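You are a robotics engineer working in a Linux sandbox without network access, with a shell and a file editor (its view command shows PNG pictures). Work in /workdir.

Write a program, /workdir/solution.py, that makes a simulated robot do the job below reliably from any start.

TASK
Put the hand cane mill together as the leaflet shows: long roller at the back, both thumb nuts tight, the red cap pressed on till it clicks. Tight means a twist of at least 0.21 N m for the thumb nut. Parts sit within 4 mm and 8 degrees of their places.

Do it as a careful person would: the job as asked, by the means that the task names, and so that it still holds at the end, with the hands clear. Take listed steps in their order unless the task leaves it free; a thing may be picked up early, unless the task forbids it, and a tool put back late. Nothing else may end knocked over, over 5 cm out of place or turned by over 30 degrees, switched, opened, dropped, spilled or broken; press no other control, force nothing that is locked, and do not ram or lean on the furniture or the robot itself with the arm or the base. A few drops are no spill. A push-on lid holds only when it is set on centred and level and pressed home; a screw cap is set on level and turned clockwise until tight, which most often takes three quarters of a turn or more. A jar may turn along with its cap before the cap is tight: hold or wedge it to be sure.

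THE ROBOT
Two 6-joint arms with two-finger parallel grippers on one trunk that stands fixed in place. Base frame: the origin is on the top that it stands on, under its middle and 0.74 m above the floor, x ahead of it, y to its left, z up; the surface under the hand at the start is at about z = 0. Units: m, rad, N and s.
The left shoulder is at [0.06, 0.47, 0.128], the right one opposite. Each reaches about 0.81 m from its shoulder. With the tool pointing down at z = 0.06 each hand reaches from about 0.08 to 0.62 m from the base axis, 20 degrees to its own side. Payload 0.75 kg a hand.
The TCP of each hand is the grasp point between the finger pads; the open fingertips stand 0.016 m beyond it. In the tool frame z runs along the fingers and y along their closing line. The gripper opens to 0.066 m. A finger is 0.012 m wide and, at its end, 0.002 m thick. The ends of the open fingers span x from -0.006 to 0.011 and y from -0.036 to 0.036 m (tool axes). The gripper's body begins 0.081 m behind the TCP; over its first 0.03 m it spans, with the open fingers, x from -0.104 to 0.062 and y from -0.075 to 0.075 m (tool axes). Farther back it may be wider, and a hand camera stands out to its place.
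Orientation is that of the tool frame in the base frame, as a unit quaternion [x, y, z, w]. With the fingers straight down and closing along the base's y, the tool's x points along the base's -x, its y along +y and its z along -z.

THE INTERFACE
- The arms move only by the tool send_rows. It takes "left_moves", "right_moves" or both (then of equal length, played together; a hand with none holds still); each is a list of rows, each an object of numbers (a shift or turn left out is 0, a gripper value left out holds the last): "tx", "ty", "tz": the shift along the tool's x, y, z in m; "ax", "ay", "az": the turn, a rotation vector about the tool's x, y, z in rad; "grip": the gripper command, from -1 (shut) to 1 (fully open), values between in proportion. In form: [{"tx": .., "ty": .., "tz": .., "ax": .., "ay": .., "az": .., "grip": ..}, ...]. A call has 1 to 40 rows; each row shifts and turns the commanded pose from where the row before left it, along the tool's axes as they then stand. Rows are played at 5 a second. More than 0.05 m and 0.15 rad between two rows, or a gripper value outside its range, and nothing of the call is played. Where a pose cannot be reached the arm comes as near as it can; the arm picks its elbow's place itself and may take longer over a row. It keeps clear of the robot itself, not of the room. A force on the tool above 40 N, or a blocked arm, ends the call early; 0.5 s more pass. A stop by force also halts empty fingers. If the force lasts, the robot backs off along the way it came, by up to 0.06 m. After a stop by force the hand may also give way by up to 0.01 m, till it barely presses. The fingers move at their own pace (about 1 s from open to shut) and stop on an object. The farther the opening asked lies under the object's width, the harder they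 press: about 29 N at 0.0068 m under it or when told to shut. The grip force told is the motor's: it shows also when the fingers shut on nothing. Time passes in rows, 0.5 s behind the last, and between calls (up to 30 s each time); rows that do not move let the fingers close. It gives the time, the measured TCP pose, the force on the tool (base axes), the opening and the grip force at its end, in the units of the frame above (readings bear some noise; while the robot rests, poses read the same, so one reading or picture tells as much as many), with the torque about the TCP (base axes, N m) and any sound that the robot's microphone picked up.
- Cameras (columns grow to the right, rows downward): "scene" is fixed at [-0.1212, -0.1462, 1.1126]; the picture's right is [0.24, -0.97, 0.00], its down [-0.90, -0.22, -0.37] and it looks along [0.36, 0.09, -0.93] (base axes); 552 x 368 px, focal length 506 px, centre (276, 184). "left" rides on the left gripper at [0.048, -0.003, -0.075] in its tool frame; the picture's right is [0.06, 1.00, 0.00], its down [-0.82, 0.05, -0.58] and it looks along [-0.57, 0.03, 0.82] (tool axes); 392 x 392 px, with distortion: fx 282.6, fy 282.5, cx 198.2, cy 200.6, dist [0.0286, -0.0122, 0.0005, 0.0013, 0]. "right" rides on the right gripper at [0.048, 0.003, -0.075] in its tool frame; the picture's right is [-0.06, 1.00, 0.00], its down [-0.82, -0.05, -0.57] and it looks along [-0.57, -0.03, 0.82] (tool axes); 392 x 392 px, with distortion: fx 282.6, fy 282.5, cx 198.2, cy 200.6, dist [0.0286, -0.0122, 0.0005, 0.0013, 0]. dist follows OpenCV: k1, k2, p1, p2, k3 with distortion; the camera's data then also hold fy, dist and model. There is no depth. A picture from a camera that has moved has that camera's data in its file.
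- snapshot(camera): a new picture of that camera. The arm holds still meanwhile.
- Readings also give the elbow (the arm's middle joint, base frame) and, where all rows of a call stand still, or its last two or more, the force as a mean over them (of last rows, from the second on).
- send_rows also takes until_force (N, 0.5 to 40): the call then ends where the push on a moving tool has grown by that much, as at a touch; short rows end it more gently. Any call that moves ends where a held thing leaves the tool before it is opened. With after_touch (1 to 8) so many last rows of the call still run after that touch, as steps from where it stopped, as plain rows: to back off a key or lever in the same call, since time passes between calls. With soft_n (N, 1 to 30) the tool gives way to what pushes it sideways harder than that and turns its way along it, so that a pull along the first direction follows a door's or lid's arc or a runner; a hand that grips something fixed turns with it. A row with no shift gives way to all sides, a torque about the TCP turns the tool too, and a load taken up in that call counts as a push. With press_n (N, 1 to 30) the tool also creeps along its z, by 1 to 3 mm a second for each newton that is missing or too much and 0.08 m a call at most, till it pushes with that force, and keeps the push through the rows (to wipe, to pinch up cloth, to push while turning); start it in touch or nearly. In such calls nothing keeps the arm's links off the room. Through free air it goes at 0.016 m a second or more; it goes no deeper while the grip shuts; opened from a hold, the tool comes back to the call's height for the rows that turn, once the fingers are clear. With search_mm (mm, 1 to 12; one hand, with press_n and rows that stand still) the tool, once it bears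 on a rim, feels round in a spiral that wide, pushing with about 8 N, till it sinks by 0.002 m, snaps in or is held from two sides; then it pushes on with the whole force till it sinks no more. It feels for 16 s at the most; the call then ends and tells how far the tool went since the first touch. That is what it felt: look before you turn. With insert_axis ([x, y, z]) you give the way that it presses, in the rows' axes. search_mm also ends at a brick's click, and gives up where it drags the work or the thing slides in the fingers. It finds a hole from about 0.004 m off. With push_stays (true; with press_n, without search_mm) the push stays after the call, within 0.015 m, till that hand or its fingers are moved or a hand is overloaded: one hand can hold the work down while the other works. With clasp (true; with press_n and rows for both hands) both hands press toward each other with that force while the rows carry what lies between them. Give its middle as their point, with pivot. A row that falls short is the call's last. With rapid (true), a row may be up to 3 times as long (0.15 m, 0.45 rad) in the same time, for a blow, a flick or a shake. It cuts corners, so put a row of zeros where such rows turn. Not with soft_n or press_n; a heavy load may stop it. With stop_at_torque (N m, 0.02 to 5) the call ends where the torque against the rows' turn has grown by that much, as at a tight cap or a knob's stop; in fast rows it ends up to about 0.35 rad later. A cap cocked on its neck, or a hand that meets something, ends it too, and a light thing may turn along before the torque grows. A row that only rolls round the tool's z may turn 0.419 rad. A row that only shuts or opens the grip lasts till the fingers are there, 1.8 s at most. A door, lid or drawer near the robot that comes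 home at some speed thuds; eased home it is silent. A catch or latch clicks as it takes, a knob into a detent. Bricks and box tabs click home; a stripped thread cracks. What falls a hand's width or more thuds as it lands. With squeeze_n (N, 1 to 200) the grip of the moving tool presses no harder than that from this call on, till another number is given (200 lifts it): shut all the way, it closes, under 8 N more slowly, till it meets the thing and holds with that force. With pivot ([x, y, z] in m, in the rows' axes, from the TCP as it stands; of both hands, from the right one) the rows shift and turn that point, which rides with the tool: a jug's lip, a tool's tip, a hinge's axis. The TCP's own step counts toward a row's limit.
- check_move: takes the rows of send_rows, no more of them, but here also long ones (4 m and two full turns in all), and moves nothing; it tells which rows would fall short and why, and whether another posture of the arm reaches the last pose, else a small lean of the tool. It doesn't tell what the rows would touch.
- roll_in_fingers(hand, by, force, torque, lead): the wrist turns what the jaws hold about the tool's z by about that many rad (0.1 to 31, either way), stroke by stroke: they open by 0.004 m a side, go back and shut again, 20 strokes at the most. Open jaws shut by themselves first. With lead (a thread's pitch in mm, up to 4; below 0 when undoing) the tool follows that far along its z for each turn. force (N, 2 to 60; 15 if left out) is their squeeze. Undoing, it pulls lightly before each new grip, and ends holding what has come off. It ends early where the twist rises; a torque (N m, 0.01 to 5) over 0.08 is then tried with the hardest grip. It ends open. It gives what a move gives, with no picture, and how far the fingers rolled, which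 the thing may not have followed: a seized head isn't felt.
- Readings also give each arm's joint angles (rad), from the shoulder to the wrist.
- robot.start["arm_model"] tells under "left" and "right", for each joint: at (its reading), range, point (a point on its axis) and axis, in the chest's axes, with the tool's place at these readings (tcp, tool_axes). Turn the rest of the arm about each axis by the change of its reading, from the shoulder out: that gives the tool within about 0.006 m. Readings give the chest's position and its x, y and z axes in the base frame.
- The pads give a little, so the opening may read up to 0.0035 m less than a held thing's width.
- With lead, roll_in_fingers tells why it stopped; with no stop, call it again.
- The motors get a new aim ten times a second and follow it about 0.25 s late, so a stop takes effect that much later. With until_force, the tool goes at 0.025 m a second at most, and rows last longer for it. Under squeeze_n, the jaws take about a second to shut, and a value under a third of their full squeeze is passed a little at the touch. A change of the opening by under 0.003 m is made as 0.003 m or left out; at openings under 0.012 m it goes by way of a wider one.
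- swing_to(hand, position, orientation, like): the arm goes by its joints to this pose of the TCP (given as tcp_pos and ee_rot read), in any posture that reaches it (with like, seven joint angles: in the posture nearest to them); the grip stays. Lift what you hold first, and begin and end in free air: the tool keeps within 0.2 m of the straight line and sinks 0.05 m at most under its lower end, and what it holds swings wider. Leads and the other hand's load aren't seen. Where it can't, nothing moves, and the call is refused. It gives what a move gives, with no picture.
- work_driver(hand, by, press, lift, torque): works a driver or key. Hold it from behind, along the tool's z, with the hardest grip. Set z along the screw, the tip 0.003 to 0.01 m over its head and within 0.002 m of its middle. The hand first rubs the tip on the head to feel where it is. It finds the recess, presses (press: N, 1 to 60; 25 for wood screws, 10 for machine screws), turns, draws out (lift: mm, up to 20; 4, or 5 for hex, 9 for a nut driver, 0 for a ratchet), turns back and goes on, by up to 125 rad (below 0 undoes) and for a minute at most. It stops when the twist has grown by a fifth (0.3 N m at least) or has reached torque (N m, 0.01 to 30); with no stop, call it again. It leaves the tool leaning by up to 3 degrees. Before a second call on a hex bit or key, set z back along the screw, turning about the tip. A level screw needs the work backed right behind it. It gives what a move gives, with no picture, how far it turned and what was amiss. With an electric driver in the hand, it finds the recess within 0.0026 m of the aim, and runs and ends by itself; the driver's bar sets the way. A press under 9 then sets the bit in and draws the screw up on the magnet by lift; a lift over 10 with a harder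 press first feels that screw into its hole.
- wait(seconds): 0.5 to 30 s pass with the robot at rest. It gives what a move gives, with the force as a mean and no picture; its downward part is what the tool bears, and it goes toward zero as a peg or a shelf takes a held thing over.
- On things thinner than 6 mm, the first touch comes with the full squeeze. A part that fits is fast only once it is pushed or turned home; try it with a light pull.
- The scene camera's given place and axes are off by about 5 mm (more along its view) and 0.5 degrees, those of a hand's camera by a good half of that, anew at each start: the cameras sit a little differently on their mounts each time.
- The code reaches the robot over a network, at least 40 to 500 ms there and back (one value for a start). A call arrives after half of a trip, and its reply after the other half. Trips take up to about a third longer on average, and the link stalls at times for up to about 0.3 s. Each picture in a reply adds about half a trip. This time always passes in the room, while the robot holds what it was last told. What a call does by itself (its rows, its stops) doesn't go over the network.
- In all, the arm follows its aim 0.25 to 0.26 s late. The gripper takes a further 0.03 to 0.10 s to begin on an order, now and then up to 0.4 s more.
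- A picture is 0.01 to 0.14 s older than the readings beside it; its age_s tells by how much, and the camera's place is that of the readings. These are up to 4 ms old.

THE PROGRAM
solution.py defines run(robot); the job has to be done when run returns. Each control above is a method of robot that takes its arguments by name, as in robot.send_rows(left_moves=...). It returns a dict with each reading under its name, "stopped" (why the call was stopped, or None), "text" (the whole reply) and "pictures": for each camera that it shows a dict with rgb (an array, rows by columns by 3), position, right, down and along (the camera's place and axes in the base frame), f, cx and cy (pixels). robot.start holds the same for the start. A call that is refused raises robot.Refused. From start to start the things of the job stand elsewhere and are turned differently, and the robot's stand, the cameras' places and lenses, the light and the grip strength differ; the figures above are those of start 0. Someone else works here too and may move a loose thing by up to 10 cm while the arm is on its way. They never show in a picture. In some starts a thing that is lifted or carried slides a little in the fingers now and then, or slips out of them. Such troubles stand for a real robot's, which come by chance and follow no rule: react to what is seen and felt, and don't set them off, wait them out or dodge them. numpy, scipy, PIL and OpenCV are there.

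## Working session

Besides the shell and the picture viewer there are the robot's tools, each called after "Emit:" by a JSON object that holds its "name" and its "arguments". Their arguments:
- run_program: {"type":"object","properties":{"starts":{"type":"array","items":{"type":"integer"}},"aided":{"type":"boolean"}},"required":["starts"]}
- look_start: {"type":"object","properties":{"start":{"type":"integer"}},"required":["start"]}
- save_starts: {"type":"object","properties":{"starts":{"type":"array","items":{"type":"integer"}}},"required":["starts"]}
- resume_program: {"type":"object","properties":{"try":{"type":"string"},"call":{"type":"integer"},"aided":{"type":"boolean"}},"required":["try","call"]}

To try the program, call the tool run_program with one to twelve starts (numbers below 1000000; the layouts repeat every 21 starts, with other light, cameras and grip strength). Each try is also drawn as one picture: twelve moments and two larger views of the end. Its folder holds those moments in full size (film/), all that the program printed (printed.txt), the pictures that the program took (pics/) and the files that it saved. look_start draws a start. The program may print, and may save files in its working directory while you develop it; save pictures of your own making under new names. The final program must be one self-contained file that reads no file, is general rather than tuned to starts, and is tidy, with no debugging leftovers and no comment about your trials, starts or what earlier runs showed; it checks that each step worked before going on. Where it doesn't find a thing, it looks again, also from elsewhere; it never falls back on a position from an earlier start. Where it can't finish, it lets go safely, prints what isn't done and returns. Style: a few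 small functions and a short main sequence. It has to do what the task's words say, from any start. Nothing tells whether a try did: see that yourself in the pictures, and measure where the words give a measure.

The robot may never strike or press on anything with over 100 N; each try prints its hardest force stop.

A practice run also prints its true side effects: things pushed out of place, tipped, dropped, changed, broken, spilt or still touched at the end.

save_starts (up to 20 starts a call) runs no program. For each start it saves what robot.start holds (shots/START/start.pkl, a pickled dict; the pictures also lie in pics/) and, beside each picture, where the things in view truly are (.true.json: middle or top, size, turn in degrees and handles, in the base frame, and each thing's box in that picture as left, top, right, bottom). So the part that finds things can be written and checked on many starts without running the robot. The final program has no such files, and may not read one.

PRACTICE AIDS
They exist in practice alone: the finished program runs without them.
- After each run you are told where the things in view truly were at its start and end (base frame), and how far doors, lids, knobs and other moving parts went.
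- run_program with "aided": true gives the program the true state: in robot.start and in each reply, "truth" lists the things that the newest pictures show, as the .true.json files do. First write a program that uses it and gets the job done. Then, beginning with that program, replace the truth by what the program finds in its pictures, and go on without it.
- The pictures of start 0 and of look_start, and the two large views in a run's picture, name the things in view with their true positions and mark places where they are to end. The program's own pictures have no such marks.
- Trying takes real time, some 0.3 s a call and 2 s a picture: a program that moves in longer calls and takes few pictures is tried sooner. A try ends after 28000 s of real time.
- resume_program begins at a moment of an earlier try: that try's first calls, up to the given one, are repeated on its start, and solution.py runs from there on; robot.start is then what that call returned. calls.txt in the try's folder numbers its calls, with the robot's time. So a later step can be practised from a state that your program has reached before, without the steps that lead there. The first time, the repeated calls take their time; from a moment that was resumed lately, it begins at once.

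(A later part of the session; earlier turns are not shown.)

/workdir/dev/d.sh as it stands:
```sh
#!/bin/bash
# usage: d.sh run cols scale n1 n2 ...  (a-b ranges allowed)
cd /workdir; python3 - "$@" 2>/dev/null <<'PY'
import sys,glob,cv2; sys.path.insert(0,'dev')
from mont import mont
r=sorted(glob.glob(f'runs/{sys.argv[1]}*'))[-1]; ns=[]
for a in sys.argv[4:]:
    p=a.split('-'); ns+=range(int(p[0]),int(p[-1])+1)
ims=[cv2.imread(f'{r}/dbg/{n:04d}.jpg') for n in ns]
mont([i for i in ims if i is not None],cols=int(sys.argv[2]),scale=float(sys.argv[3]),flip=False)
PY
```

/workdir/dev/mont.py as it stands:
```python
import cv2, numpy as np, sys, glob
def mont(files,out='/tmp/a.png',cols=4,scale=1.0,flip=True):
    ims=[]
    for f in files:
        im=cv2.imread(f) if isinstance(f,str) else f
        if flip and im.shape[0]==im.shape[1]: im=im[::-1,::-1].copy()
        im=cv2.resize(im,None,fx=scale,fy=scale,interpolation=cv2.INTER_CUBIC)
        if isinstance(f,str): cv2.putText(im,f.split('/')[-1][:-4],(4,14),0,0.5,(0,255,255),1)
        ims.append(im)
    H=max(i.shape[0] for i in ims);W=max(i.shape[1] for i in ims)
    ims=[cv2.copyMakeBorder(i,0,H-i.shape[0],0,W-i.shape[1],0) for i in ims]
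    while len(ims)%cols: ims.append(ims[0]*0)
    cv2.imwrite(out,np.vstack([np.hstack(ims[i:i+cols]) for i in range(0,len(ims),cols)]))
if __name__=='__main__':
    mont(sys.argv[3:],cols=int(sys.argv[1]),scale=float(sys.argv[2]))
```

Emit:
{"name": "resume_program", "arguments": {"try": "014_start2", "call": 33, "aided": true}}

```text
start 2: the program ran to its end; ended at 259 s after 65 calls; force stops 0; side effects: sh bush1 is still touched; picture: runs/015_start2/film.png
truly, at the start (base frame, m): mill foot middle [0.266, 0.056, 0.061], turned -94.0 degrees; bush middle [0.398, -0.049, 0.011], turned -22.0 degrees; long roller middle [0.47, 0.342, 0.07], turned 164.0 degrees; drive gear middle [0.277, -0.279, 0.012], turned 80.0 degrees; bush middle [0.287, 0.333, 0.011], turned -63.0 degrees; short roller middle [0.554, 0.37, 0.052], turned 95.0 degrees; gear middle [0.033, -0.114, 0.008], turned 13.0 degrees; bush middle [0.173, 0.396, 0.011], turned -124.0 degrees; short roller middle [0.219, 0.252, 0.052], turned -6.0 degrees; gear middle [0.257, -0.467, 0.008], turned -113.0 degrees; spacer middle [0.139, 0.164, 0.034], turned 12.0 degrees; spacer middle [0.236, 0.304, 0.034], turned 5.0 degrees; strainer cup middle [0.427, 0.075, 0.015], turned 86.0 degrees; bearing plate middle [0.391, -0.329, 0.018], turned -94.0 degrees; crank middle [0.249, -0.343, 0.032], turned 176.0 degrees; thumb nut middle [0.349, -0.157, 0.008], turned -8.0 degrees
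truly, at the end (base frame, m): mill foot middle [0.266, 0.056, 0.061], turned -94.0 degrees; bush middle [0.398, -0.049, 0.011], turned -22.0 degrees; long roller middle [0.47, 0.342, 0.07], turned 164.0 degrees; drive gear middle [0.277, -0.279, 0.012], turned 80.0 degrees; bush middle [0.317, 0.055, 0.062], turned -115.0 degrees; short roller middle [0.554, 0.37, 0.052], turned 95.0 degrees; gear middle [0.033, -0.114, 0.008], turned 13.0 degrees; bush middle [0.173, 0.396, 0.011], turned -124.0 degrees; short roller middle [0.219, 0.252, 0.052], turned -6.0 degrees; gear middle [0.257, -0.467, 0.008], turned -113.0 degrees; spacer middle [0.139, 0.164, 0.034], turned 12.0 degrees; spacer middle [0.236, 0.304, 0.034], turned 5.0 degrees; bearing plate middle [0.391, -0.329, 0.018], turned -94.0 degrees; crank middle [0.249, -0.343, 0.032], turned 176.0 degrees; thumb nut middle [0.349, -0.157, 0.008], turned -8.0 degrees; thumb nut middle [0.104, -0.29, 0.008], turned -84.0 degrees
```

```bash
cd /workdir && cut -c1-330 runs/015*/log.txt | grep -v '  #'; dev/d.sh 015 5 0.48 3-17
```

```text
c9 moved [333. 245.   0.]
c18 grasp error [-0.3  -0.    0.46  0.01  0.   -0.01]
c19 shut 31.0 23.7 [ 0.53 -0.48  0.06  0.    0.   -0.  ]
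c20 in hand [  0.7    0.18 -18.73   1.13  -2.38 -34.95] w 31.0
c21 force [1.3, 0.4, -4.9]
c22 in hand [  1.58   0.13 -19.1    1.94  -4.88 -34.93] w 31.0
c28 in hand [  1.6    0.19 -19.03   1.99  -5.15 -34.97] w 31.0
c28 REL [ 2.21 -0.41 44.61  0.28 -0.91  0.18] [0.6, -1.5, 0.7]
c28 --- offset (0, 0)
c30 in hand [  1.64   0.19 -19.07   1.96  -5.14 -35.04] w 31.0
c30 REL [-0.41  1.94 21.84  0.39  0.02  0.19] [0.1, -1.7, 1.3]
c31 pre [-0.5   0.07 16.63  0.06  0.39 -0.06]
c33 in hand [  1.59   0.3  -19.58   1.84  -4.88 -35.09] w 31.0
c33 REL [ 1.5   1.84 10.96  0.06  0.01 -0.1 ] [0.5, -3.1, 6.2]
c35 --- offset (1.5, 0)
c37 in hand [  1.44   0.31 -20.03   1.72  -4.6  -35.12] w 31.0
c37 REL [ 1.1   0.59 22.39 -0.09  0.3  -0.15] [1.6, -2.5, 0.1]
c38 pre [ 2.8  -1.46 14.52 -0.19 -0.08  0.26]
c40 in hand [  1.4    0.3  -20.22   1.65  -4.4  -35.14] w 31.0
c40 REL [ 1.64  1.39 10.    0.02  0.44 -0.08] [1.0, -4.0, 4.8]
c42 --- offset (0, -1.5)
c44 in hand [  1.35   0.22 -20.36   1.59  -4.34 -35.13] w 31.0
c44 REL [ 0.23 -1.07 22.86 -0.    0.08 -0.08] [4.0, -7.1, -0.3]
c45 pre [-0.19 -2.56 14.78 -0.17  0.11  0.3 ]
c47 in hand [  1.14   0.22 -20.37   1.57  -4.19 -35.12] w 31.0
c47 REL [ 0.24  1.06 10.33  0.37  0.22 -0.21] [-0.1, -2.2, 6.1]
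c49 --- offset (-2.5, 0)
c51 in hand [  0.98   0.23 -20.32   1.52  -3.98 -35.12] w 31.0
c51 REL [-2.38 -0.92 18.86  0.15  0.27 -0.12] [3.4, -5.7, 0.7]
c52 pre [-3.74 -1.07 15.26 -0.46  0.35 -0.07]
c54 in hand [  0.89   0.24 -20.3    1.46  -3.76 -35.1 ] w 31.0
c54 REL [-2.24  2.11 11.21  0.26  0.29 -0.01] [0.0, -1.5, 6.7]
c56 --- offset (0, 3)
c58 in hand [  0.73   0.24 -20.11   1.41  -3.51 -35.08] w 30.700000000000003
c58 REL [ 0.2   2.43 20.94 -0.09  0.21  0.01] [0.7, -1.0, 2.2]
c59 pre [-0.71  2.54 16.62 -0.26  0.18  0.09]
c61 in hand [  0.53   0.28 -20.07   1.39  -3.26 -35.12] w 30.700000000000003
c61 REL [ 0.66  4.77 13.43  0.33  0.33 -0.35] [-0.2, -2.1, 9.5]
c62    ROBOT send_rows the left tool went since the first touch: [-0.0005, -0.006, -0.0084]
c62 moved [-1.22 -5.63 -8.36] [-11.5, 14.0, 12.8]
c63 in hand [  0.72   0.64 -20.56   1.39  -3.26 -35.09] w 30.4
c63 REL [ 6.24  4.93  4.88 -0.44  0.97 -3.19] [-11.5, 14.0, 12.8]
```

View /tmp/a.png

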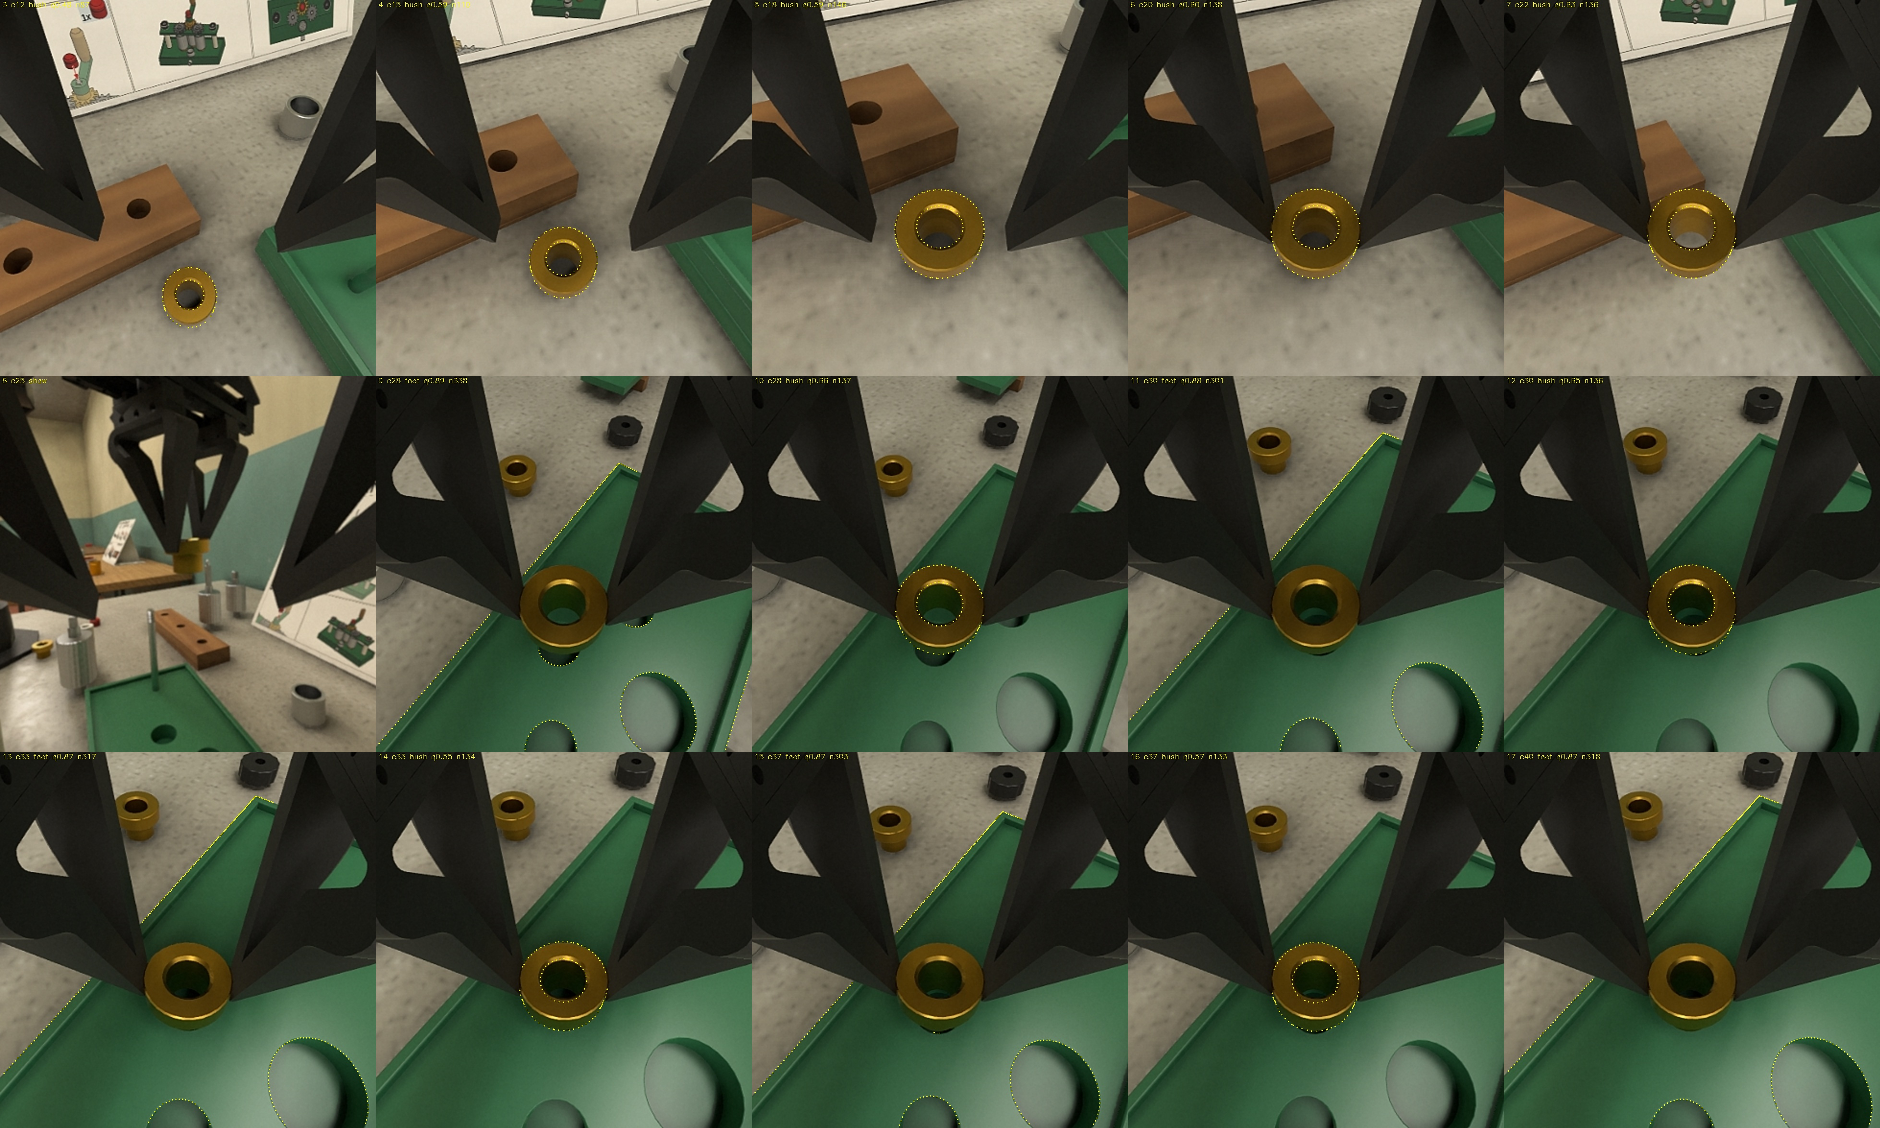

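```bash
cd /workdir; ls; wc -l src/* dev/*.py; cat src/a_geometry.py src/b_shapes.py src/c_parts.py
```

```text
dev
pics
runs
shots
solution.py
src
start0
   76 src/a_geometry.py
  132 src/b_shapes.py
   46 src/c_parts.py
  118 src/d_vision.py
  147 src/e_arm.py
  133 src/f_bench.py
   13 dev/an1.py
   23 dev/an10.py
   17 dev/an11.py
   14 dev/an12.py
   10 dev/an13.py
   19 dev/an14.py
   23 dev/an15.py
   26 dev/an2.py
   31 dev/an3.py
   23 dev/an4.py
   15 dev/an5.py
   34 dev/an6.py
   21 dev/an7.py
   30 dev/an8.py
   45 dev/an9.py
   47 dev/base.py
   41 dev/footcal.py
   17 dev/footcal2.py
   16 dev/footcal3.py
   32 dev/kin.py
   21 dev/lay.py
   66 dev/lib.py
   34 dev/meas.py
   15 dev/mont.py
   16 dev/plot.py
   65 dev/proto.py
   14 dev/t1.py
  250 dev/vis.py
 1630 total
"""Puts the hand cane mill together. Lengths are in mm, angles in rad, poses are 4 x 4 matrices."""
import itertools
from collections import namedtuple
from functools import cached_property, lru_cache

import cv2
import numpy as np
from scipy.optimize import least_squares
from scipy.spatial import ConvexHull
from scipy.spatial.transform import Rotation

DEG = np.pi / 180
norm = np.linalg.norm


class Trouble(Exception):
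    """A step did not go as planned."""


# ---------------------------------------------------------------- poses

def frame(shift=(0, 0, 0), turn=(0, 0, 0)):
    pose = np.eye(4)
    pose[:3, :3] = cv2.Rodrigues(np.array(turn, float))[0]
    pose[:3, 3] = shift
    return pose


def spin(angle, at=(0, 0, 0)):
    return frame(at, (0, 0, angle))


def above(pose, height):
    return frame((0, 0, height)) @ pose


def inv(pose):
    back = np.eye(4)
    back[:3, :3] = pose[:3, :3].T
    back[:3, 3] = -pose[:3, 3] @ pose[:3, :3]
    return back


def apply(pose, points):
    return np.asarray(points) @ pose[:3, :3].T + pose[:3, 3]


def nudge(step):
    return frame(step[:3], step[3:])


def gap(a, b):
    """The shift and turn, in a's axes, that lead from pose a to pose b."""
    step = inv(a) @ b
    return np.r_[step[:3, 3], Rotation.from_matrix(step[:3, :3]).as_rotvec()]


def wrap(angle, period=2 * np.pi):
    return (angle + period / 2) % period - period / 2


def yaw_of(pose):
    return np.arctan2(pose[1, 0] - pose[0, 1], pose[0, 0] + pose[1, 1])


def tilt_of(pose):
    return np.arccos(np.clip(pose[2, 2], -1, 1))


def unit(vectors):
    return vectors / (norm(vectors, axis=-1, keepdims=True) + 1e-12)


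def tool_axes(heading, lean):
    """Fingers down, leaning toward the heading, closing across it; the camera is on the rear side."""
    return spin(heading) @ frame(turn=(0, np.pi - lean, 0))


# ---------------------------------------------------------------- shapes

ANY, DARK, LIGHT, GREEN, BRASS, RED, UNSEEN = range(7)
COLOUR_STEPS = np.array([[0, 0, 0], [-.58, -.58, -.58], [.58, .58, .58], [-1, 1.2, -.2], [.8, .4, -1.2],
                         [1.2, -.8, -.4]], np.float32)


class Solid:
    """A convex body. Its cue tells how its colour differs from what lies behind it."""

    def __init__(self, points, cue=ANY):
        self.points, self.cue = np.array(points, float), cue
        hull = ConvexHull(self.points)
        self.planes = np.unique(hull.equations.round(5), axis=0)
        faces, edges = hull.equations[:, :3], []
        for i, k in itertools.product(range(len(faces)), range(3)):
            j = hull.neighbors[i, k]
            if j > i and faces[i] @ faces[j] < 0.9999:
                a, b = self.points[np.delete(hull.simplices[i], k)]
                forward = np.cross(faces[i], faces[j]) @ (b - a) > 0
                edges.append([a, b, faces[i], faces[j]] if forward else [b, a, faces[i], faces[j]])
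        self.edges = np.array(edges)

    def contour(self, eye):
        """The edges that bound the body as seen from the eye, all running the same way round."""
        front = ((eye - self.edges[:, :1]) * self.edges[:, 2:]).sum(2) > 0
        return np.concatenate([self.edges[front[:, 0] & ~front[:, 1], :2],
                               self.edges[front[:, 1] & ~front[:, 0], 1::-1]])

    def hides(self, eye, points, pad):
        rate = (points - eye) @ self.planes[:, :3].T + 1e-9
        cross = (pad - self.planes @ np.r_[eye, 1]) / rate
        return np.where(rate < 0, cross, 0).max(1).clip(0) < np.where(rate > 0, cross, 1).min(1).clip(None, 1)

    def distance(self, points):
        return (points @ self.planes[:, :3].T + self.planes[:, 3]).max(1)


class Shape:
    """Solids, with marks on them (closed lines such as the mouths of holes) and skins that only give contours."""

    def __init__(self, *solids, marks=(), skins=()):
        self.solids, self.marks = solids, marks
        self.drawn = [solid for solid in (*solids, *skins) if solid.cue != UNSEEN]
        self.points = np.vstack([solid.points for solid in solids])
        self.middle = (self.points.min(0) + self.points.max(0)) / 2
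        self.radius = norm(self.points - self.middle, axis=1).max()
        self.height = self.points[:, 2].max()

    @cached_property
    def cloud(self):
        """Points along all edges, a few millimetres apart."""
        points = np.vstack([np.linspace(a, b, int(norm(b - a) / 4) + 2)
                            for solid in self.solids for a, b in solid.edges[:, :2]])
        return points[np.unique(np.round(points / 3), axis=0, return_index=True)[1]]

    def hides(self, eye, points, pad):
        return np.any([solid.hides(eye, points, pad) for solid in self.solids], 0)

    def distance(self, points):
        return np.min([solid.distance(points) for solid in self.solids], 0)

    def outline(self, eye, step):
        """Points on the edges that show from the eye, with their directions and cues."""
        lines = [(solid.contour(eye), solid.cue) for solid in self.drawn]
        solid_count = sum(len(ends) for ends, _ in lines)
        lines += [(np.stack([loop, np.roll(loop, -1, 0)], 1), cue) for loop, cue in self.marks]
        ends = np.concatenate([ends for ends, _ in lines])
        cues = np.concatenate([np.full(len(ends), cue) for ends, cue in lines])
        run = ends[:, 1] - ends[:, 0]
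        reached = np.cumsum(norm(run, axis=1))
        marks = np.arange(step / 2, reached[-1], step)
        i = np.searchsorted(reached, marks)
        along = unit(run[i])
        points = ends[i, 1] - along * (reached[i] - marks)[:, None]
        beside = points + 0.2 * unit(np.cross(points - eye, along))
        inner = (i < solid_count) & self.hides(eye, 3 * beside - 2 * eye, 0)
        shown = ~self.hides(eye, np.where((i < solid_count)[:, None], beside, points), -0.1)
        return points[shown], along[shown], np.where(inner, ANY, cues[i])[shown]


def circle(radius, z, x=0, y=0, sides=40):
    angles = np.arange(sides) * 2 * np.pi / sides
    return np.c_[x + radius * np.cos(angles), y + radius * np.sin(angles), np.full(sides, z)]


def square(side, z):
    return np.array([[1, 1, 0], [-1, 1, 0], [-1, -1, 0], [1, -1, 0]]) * side / 2 + [0, 0, z]


def rod(*rings, at=(0, 0), cue=ANY):
    """A round body through rings given as (radius, height)."""
    return Solid(np.vstack([circle(radius, z, *at) for radius, z in rings]), cue)


def box(xs, ys, zs, cue=ANY):
    return Solid(list(itertools.product(xs, ys, zs)), cue)


FINGER = [(-1.7, 8.2, -0.06, 1.65, 16.1), (-14.8, 15.4, 3.6, 17.6, -20), (-26, 21, 6.6, 32, -50), (-16, 16, 9, 38, -81)]


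def fingers(width, sections=FINGER):
    """Both fingers, from their cross-sections: the spans in x and y at each z."""
    return [Solid([(x, side * (width / 2 + y), z) for *spans, z in sections
                   for x, y in itertools.product(spans[:2], spans[2:])], DARK) for side in (-1, 1)]


HAND_BODY = (box((-30, 30), (-75, 75), (-108, -81)), box((30, 62), (-13, 13), (-100, -72)),
             box((-114, -30), (-23, 23), (-142, -98)), box((-42, 25), (-35, 35), (-235, -108)))
UPPER_ARM = Shape(box((-25, 30), (-35, 35), (130, 330)), box((-25, 90), (-45, 45), (265, 335)))
FOREARM = Shape(box((-28, 28), (-40, 40), (0, 320)))


@lru_cache
def hand(width):
    return Shape(*fingers(width), *HAND_BODY)


def clearance(movers, obstacles):
    """The least distance between two sets of (shape, pose), up to 30; the table counts too."""
    least = 30
    for shape, pose in movers:
        corners, back = apply(pose, shape.points), inv(pose)
        least = min(least, corners[:, 2].min() + 8)
        for other, place in obstacles:
            if shape.distance(apply(back @ place, other.middle[None]))[0] < other.radius + least:
                least = min(least, shape.distance(apply(back @ place, other.cloud)).min(),
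                            other.distance(apply(inv(place), corners)).min())
    return least


# ---------------------------------------------------------------- the mill's parts

FLOOR = 26
BEARINGS = [(0, 22.6), (-39.85, -0.45), (39.85, -0.45)]
STUDS = [(-105, 11.1), (105, 11.1)]
CUP_SEAT = (0, -33)


def roller(top, *extra):
    return Shape(rod((6, 0), (7, 1), (7, 15)), rod((21.6, 15), (21.6, 74)), rod((7, 74), (7, 87)),
                 Solid(np.r_[square(10, 87), square(10, top)]), *extra)


def gear(hub_radius, top, cue):
    tooth = [(19, -.135), (23, -.105), (26, -.035), (26, .035), (23, .105), (19, .135)]
    teeth = [(r * np.cos(a + k * 30 * DEG), r * np.sin(a + k * 30 * DEG), 12) for k in range(12) for r, a in tooth]
    return Shape(rod((19, 0), (19, 12), cue=UNSEEN), rod((hub_radius, 12), (hub_radius, top)),
                 marks=[(np.array(teeth), ANY), (square(10.6, top), DARK)])


SHAPES = {
    'foot': Shape(box((-134.9, 134.9), (-60.9, 60.9), (0, FLOOR), UNSEEN),
                  *[box((-134.9, 134.9), (y * 56.2, y * 60.9), (FLOOR, 31), UNSEEN) for y in (-1, 1)],
                  *[box((x * 130.2, x * 134.9), (-60.9, 60.9), (FLOOR, 31), UNSEEN) for x in (-1, 1)],
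                  *[rod((3.9, FLOOR), (3.9, 121), at=stud) for stud in STUDS],
                  skins=[box((-134.9, 134.9), (-60.9, 60.9), (0, 31), GREEN)],
                  marks=[(circle(11.3, FLOOR, *at), DARK) for at in BEARINGS]
                  + [(circle(17.2, FLOOR, *CUP_SEAT), DARK)]),
    'bush': Shape(rod((10.2, 0), (11, .8), (11, 14), cue=BRASS), rod((16, 14), (16, 21.9), (15.4, 22.5), cue=BRASS),
                  marks=[(circle(8.3, 22.5), DARK)]),
    'cup': Shape(rod((16, 0), (16, 30)), marks=[(circle(13, 30), DARK)]),
    'short roller': roller(104),
    'long roller': roller(129, rod((3, 129), (3, 139))),
    'spacer': Shape(rod((11, 0), (11, 69), cue=LIGHT), marks=[(circle(5, 69), DARK)]),
    'plate': Shape(box((-123, 123), (-27, 27), (0, 8), GREEN),
                   marks=[(circle(8, 8, x, y - 11.1), ANY) for x, y in BEARINGS]
                   + [(circle(4.7, 8, x, 0), ANY) for x, _ in STUDS]),
    'nut': Shape(rod((8, 0), (8, 5), cue=DARK), rod((15.6, 5), (15.6, 16), cue=DARK), marks=[(circle(4.1, 16), DARK)]),
    'gear': gear(14, 15, DARK),
    'drive gear': gear(14, 24, BRASS),
    'crank': Shape(rod((14, 0), (14, 18), cue=GREEN), box((0, 87), (-8, 8), (0, 8), GREEN),
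                   rod((7, 8), (9, 14), (9, 60), (7, 63), at=(78, 0), cue=BRASS), marks=[(square(10.6, 18), DARK)]),
    'cap': Shape(rod((10, 0), (10, 14), (7.5, 17), cue=RED)),
}
```

```bash
cd /workdir; cat src/d_vision.py src/e_arm.py
```

```text
# ---------------------------------------------------------------- fitting shapes to pictures

Fit = namedtuple('Fit', 'pose quality count')


def camera_pose(picture):
    axes = np.array([picture['right'], picture['down'], picture['along']]).T
    return frame(np.array(picture['position']) * 1000, Rotation.from_matrix(axes).as_rotvec())


class View:
    """A picture, the pose of its camera, and the (shape, pose) pairs that may hide things in it."""

    def __init__(self, picture, camera, screens=()):
        self.image = picture['rgb'].astype(np.float32) / 255
        self.size = np.array(self.image.shape[1::-1])
        self.focal = np.array([picture['f'], picture.get('fy', picture['f'])])
        self.centre = np.array([picture['cx'], picture['cy']]) - 0.5
        self.dist = np.array(picture.get('dist', np.zeros(5)), float)
        self.camera, self.screens = camera, list(screens)

    def pixels(self, points):
        local = apply(inv(self.camera), points)
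        x, y = np.moveaxis(local[..., :2] / np.maximum(local[..., 2:], 1), -1, 0)
        r2, (k1, k2, p1, p2, _) = np.minimum(x * x + y * y, 1.5), self.dist
        gain = 1 + k1 * r2 + k2 * r2 * r2
        return np.stack([x * gain + 2 * p1 * x * y + p2 * (r2 + 2 * x * x),
                         y * gain + 2 * p2 * x * y + p1 * (r2 + 2 * y * y)], -1) * self.focal + self.centre

    def rays(self, pixels):
        flat = cv2.undistortPoints(((np.reshape(pixels, (-1, 1, 2)) - self.centre) / self.focal), np.eye(3), self.dist)
        return unit(np.c_[flat[:, 0], np.ones(len(flat))] @ self.camera[:3, :3].T)

    def sees(self, points, screens=()):
        eye, pixels = self.camera[:3, 3], self.pixels(points)
        seen = ((pixels > 2) & (pixels < self.size - 3)).all(1) & ((points - eye) @ self.camera[:3, 2] > 20)
        for shape, pose in [*self.screens, *screens]:
            aside = norm(np.cross(unit(points - eye), apply(pose, shape.middle) - eye), axis=1)
            near = seen & (aside < shape.radius + 1)
            if near.any():
                back = inv(pose)
                seen[near] = ~shape.hides(apply(back, eye), apply(back, points[near] + 2 * unit(eye - points[near])), 0.7)
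        return seen

    def edges(self, shape, pose, screens=(), spacing=3):
        """The shape's visible edge points: places, inward directions, pixels, inward pixel normals, cues."""
        eye = self.camera[:3, 3]
        step = spacing * norm(apply(pose, shape.middle) - eye) / self.focal[0]
        points, along, cues = shape.outline(apply(inv(pose), eye), step)
        points, along = apply(pose, points), along @ pose[:3, :3].T
        seen = self.sees(points, screens)
        points, along, cues = points[seen], along[seen], cues[seen]
        pixels = self.pixels(points)
        normals = unit(self.pixels(points + 0.1 * along) - pixels)[:, ::-1] * [1, -1]
        return points, unit(np.cross(along, points - eye)), pixels, normals, cues

    def sample(self, pixels):
        pixels = pixels.astype(np.float32)
        return cv2.remap(self.image, pixels[..., 0], pixels[..., 1], cv2.INTER_LINEAR, borderMode=cv2.BORDER_REPLICATE)

    def contrast(self, pixels, normals, cues, span):
        """The colour step of the right kind at each offset along the normals."""
        line = pixels[:, None] + np.arange(-span - 2, span + 3)[:, None] * normals[:, None]
        side = (normals[:, ::-1] * [1, -1])[:, None]
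        colours = sum(self.sample(line + k * side) for k in (-1, 0, 1)) / 3
        steps = (colours[:, 2:] - colours[:, :-2]) / (colours.mean((1, 2)) + 0.1)[:, None, None]
        return np.where(cues[:, None] > 0, (steps * COLOUR_STEPS[cues][:, None]).sum(2).clip(0), norm(steps, axis=2))

    def nearest_edges(self, pixels, normals, cues, span):
        """Offsets of the likeliest edges along the normals, and weights from 0 to 1."""
        contrast = self.contrast(pixels, normals, cues, span)
        a, b, c = contrast[:, :-2], contrast[:, 1:-1], contrast[:, 2:]
        offsets = np.arange(-span, span + 1) + np.clip(0.5 * (a - c) / np.minimum(a - 2 * b + c, -1e-6), -0.5, 0.5)
        strength = b * ((b >= a) & (b > c))
        best = np.arange(len(b)), (np.sqrt(strength) * np.exp(-0.8 * (offsets / span) ** 2)).argmax(1)
        return offsets[best], np.clip((strength[best] - 0.04) / 0.1, 0, 1)


def slide(view, shape, pose, span, screens=()):
    """Shifts the pose across the picture to where its outline meets the most edges."""
    points, _, pixels, normals, cues = view.edges(shape, pose, screens, 4)
    if len(points) < 10:
        return pose
    reach = int(1.42 * span) + 1
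    support = cv2.GaussianBlur(np.tanh(5 * view.contrast(pixels, normals, cues, reach)), (7, 1), 1)
    shifts = np.mgrid[-span:span + 1, -span:span + 1].reshape(2, -1).T
    columns = np.round(normals @ shifts.T).astype(int) + reach + 1
    score = np.take_along_axis(support, columns, 1).mean(0) - 0.03 * (norm(shifts, axis=1) / span) ** 2
    was, now = view.rays([pixels.mean(0), pixels.mean(0) + shifts[score.argmax()]])
    return frame((now - was) * norm(points.mean(0) - view.camera[:3, 3])) @ pose


def fit(views, shape, guess, sigma, about=None, start=None, spans=(5, 3, 2, 2), screens=()):
    """Fits a shape's edges to the views. The guess holds within sigma (three shifts and turns of frame about)."""
    about = frame(guess[:3, 3]) if about is None else about
    grip, pose = inv(guess) @ about, guess if start is None else start
    prior = np.diag(1 / np.array(sigma, float) ** 2)
    for span in spans:
        here, rows = pose @ grip, []
        for view in views:
            points, inward, pixels, normals, cues = view.edges(shape, pose, screens)
            if len(points):
                offsets, weights = view.nearest_edges(pixels, normals, cues, span)
                gain = ((view.pixels(points + 0.1 * inward) - pixels) * normals).sum(1) / 0.1
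                pull = gain[:, None] * inward @ here[:3, :3]
                rows.append(np.c_[pull, np.cross(apply(inv(here), points), pull), offsets, weights])
        if sum(map(len, rows)) < 10:
            return Fit(pose, 0, 0)
        rows, step = np.vstack(rows), np.zeros(6)
        slopes, offsets, weights = rows[:, :6], rows[:, 6], rows[:, 7]
        for scale in np.array([0.6, 0.35, 0.25, 0.25]) * span:
            trust = 0.25 * weights / (scale + (offsets - slopes @ step) ** 2 / scale) ** 2
            step = np.linalg.solve(slopes.T @ (trust[:, None] * slopes) + prior,
                                   slopes.T @ (trust * offsets) - prior @ gap(about, here))
        pose = here @ nudge(step) @ inv(grip)
    return Fit(pose, np.mean(weights * (abs(offsets - slopes @ step) < 0.8)), len(rows))


# ---------------------------------------------------------------- arms

LINKS = np.array([[0, 0, 0], [60, 0, 300], [0, 0, 300], [0, 0, 0], [0, 0, 0], [0, 0, 200]])
AXES = np.eye(3)[[2, 1, 1, 2, 1, 2]]
LOWEST = np.array([-2.9, -1.7, 0.42, -2.9, 0.3, -2.9])
HIGHEST = np.array([2.9, 1.15, 2.95, 2.9, 2.14, 2.9])
OPEN = 66


class Arm:
    """One arm. Its poses are true ones; the offsets of its joint readings and their friction are allowed for."""

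    def __init__(self, robot, side):
        self.robot, self.side = robot, side
        self.shoulder = np.array([60, 470 if side == 'left' else -470, 128])
        self.zero, self.way = np.zeros(6), np.ones(6)
        self.read(robot.start)
        self.aim, self.drift = self.pose, np.zeros(6)
        self.mount = self.told_mount = inv(self.pose) @ camera_pose(robot.start['pictures'][side])
        self.held = self.grasp = None

    def chain(self, angles):
        """The frames of the six joints, and of the tool."""
        poses = [frame(self.shoulder)]
        for angle, axis, link in zip(angles, AXES, LINKS):
            poses.append(poses[-1] @ frame(turn=axis * angle))
            poses[-1][:3, 3] += poses[-1][:3, :3] @ link
        return poses

    def forward(self, angles):
        return self.chain(angles)[-1]

    def solve(self, pose):
        """Joint angles for a tool pose, elbow up; None beyond the arm's length."""
        wrist = pose[:3, 3] - LINKS[5, 2] * pose[:3, 2] - self.shoulder
        upper, fore, kink = norm(LINKS[1]), LINKS[2, 2], np.arctan2(LINKS[1, 0], LINKS[1, 2])
        cosine = (wrist @ wrist - upper ** 2 - fore ** 2) / (2 * upper * fore)
        if abs(cosine) > 1:
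            return None
        bend, waist = np.arccos(cosine), np.arctan2(wrist[1], wrist[0])
        lift = np.arctan2(norm(wrist[:2]), wrist[2]) - np.arctan2(fore * np.sin(bend), upper + fore * cosine) - kink
        rest = inv(spin(waist) @ frame(turn=(0, lift + bend + kink, 0))) @ pose
        return np.array([waist, lift, bend + kink, np.arctan2(rest[1, 2], rest[0, 2]), tilt_of(rest),
                         np.arctan2(rest[2, 1], -rest[2, 0])])

    def reaches(self, pose):
        angles = self.solve(pose)
        return angles is not None and ((angles > LOWEST) & (angles < HIGHEST)).all()

    @property
    def joints(self):
        return self.angles + self.zero

    @property
    def pose(self):
        return self.forward(self.joints)

    def read(self, reply):
        pose = frame(np.array(reply[self.side + '_tcp_pos']) * 1000,
                     Rotation.from_quat(reply[self.side + '_ee_rot']).as_rotvec())
        self.angles = self.solve(pose)
        self.width = reply[self.side + '_grip_width'] * 1000
        self.reply = reply

    def lag(self, angles, way):
        """How far each joint's aim must lead the joint to move it the given way, against weight and friction."""
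        poses = self.chain(angles)
        elbow, wrist, tool = (apply(inv(poses[1]), poses[k][:3, 3])[0] / 1000 for k in (2, 3, 6))
        load = 0.9 * elbow + wrist + 0.5 * tool
        sag = np.array([0, -23 * load, -16 * (wrist + 0.5 * tool - 1.5 * elbow), 0, -20 * (tool - wrist), 0])
        friction = np.array([2.3, 4 + 12 * abs(load), 8, 4, 4.5, 3])
        return (sag + way * friction) / 1000 + self.drift

    def send(self, aims, **options):
        """Plays rows through the given aims of the tool. False if the robot stopped short."""
        rows = []
        for aim in aims:
            step = gap(self.aim, aim) * [.001, .001, .001, 1, 1, 1]
            rows.append(dict(zip(('tx', 'ty', 'tz', 'ax', 'ay', 'az'), map(float, step))))
            self.aim = aim
        for first in range(0, len(rows), 40):
            self.read(self.robot.send_rows(**{self.side + '_moves': rows[first:first + 40]}, **options))
            if self.reply['stopped'] or 'out of reach' in self.reply['text']:
                self.resume()
                return False
        return True

    def resume(self):
        """Takes up the aim anew after the robot has moved it."""
        self.aim, self.drift = self.forward(self.angles), np.zeros(6)

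    def rezero(self):
        """Gives the robot a known aim that leaves the arm where it is, in free air."""
        self.aim, self.drift = self.forward(self.angles + self.lag(self.angles, 0) - self.drift), np.zeros(6)
        self.read(self.robot.swing_to(hand=self.side, position=(self.aim[:3, 3] / 1000).tolist(),
                                      orientation=Rotation.from_matrix(self.aim[:3, :3]).as_quat().tolist(),
                                      like=self.reply[self.side + '_joint angles']))

    def follow(self, path, pace=30, free=True):
        """Moves through joint angles at about pace mm a row. In free air it learns from where it ends."""
        here, lead, aims = self.joints, self.solve(self.aim) - self.angles, []
        moved = np.zeros(6, bool)
        for there in path:
            change = there - here
            rows = int(max(norm(gap(self.forward(here), self.forward(there))[:3]) / pace,
                           abs(change).sum() / (0.004 * pace))) + 1
            moved |= abs(change) > 4e-4
            self.way = np.where(abs(change) > 4e-4, np.sign(change), self.way)
            for k in range(1, rows + 1):
                angles = here + change * k / rows - self.zero
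                aims.append(self.forward(angles + np.where(moved, self.lag(angles, self.way), lead)))
            here = there
        done = self.send(aims + 3 * aims[-1:])
        if done and free:
            self.drift += 0.7 * moved * (self.solve(self.aim) - self.angles - self.lag(self.angles, self.way))
        return done

    def line(self, goal, start=None):
        """Joint angles along the straight way to a pose."""
        start = self.pose if start is None else start
        step = gap(start, goal)
        count = int(max(norm(step[:3]) / 15, norm(step[3:]) / 0.1)) + 1
        path = [self.solve(start @ nudge(step * k / count)) for k in range(1, count + 1)]
        if any(angles is None for angles in path):
            raise Trouble('a pose is out of reach')
        return path

    def move(self, goal, pace=8, free=True):
        return self.follow(self.line(goal), pace, free)

    def grip(self, width, **options):
        row = {'grip': float(np.clip(2 * width / OPEN - 1, -1, 1))}
        self.read(self.robot.send_rows(**{self.side + '_moves': [row]}, **options))

    def bodies(self, angles, width=None):
        """The arm's links and its load as (shape, pose)."""
        poses = self.chain(angles)
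        parts = [(hand(round(width or self.width)), poses[6]), (UPPER_ARM, poses[2] @ frame(-LINKS[1])),
                 (FOREARM, poses[3] @ frame(-LINKS[2]))]
        return parts + [(self.held.shape, poses[6] @ self.grasp)] if self.held else parts

    def look(self):
        picture = self.robot.snapshot(camera=self.side)['pictures'][self.side]
        self.angles = self.solve(camera_pose(picture) @ inv(self.told_mount))
        return View(picture, self.pose @ self.mount, [(Shape(*fingers(self.width)), self.pose)])
```

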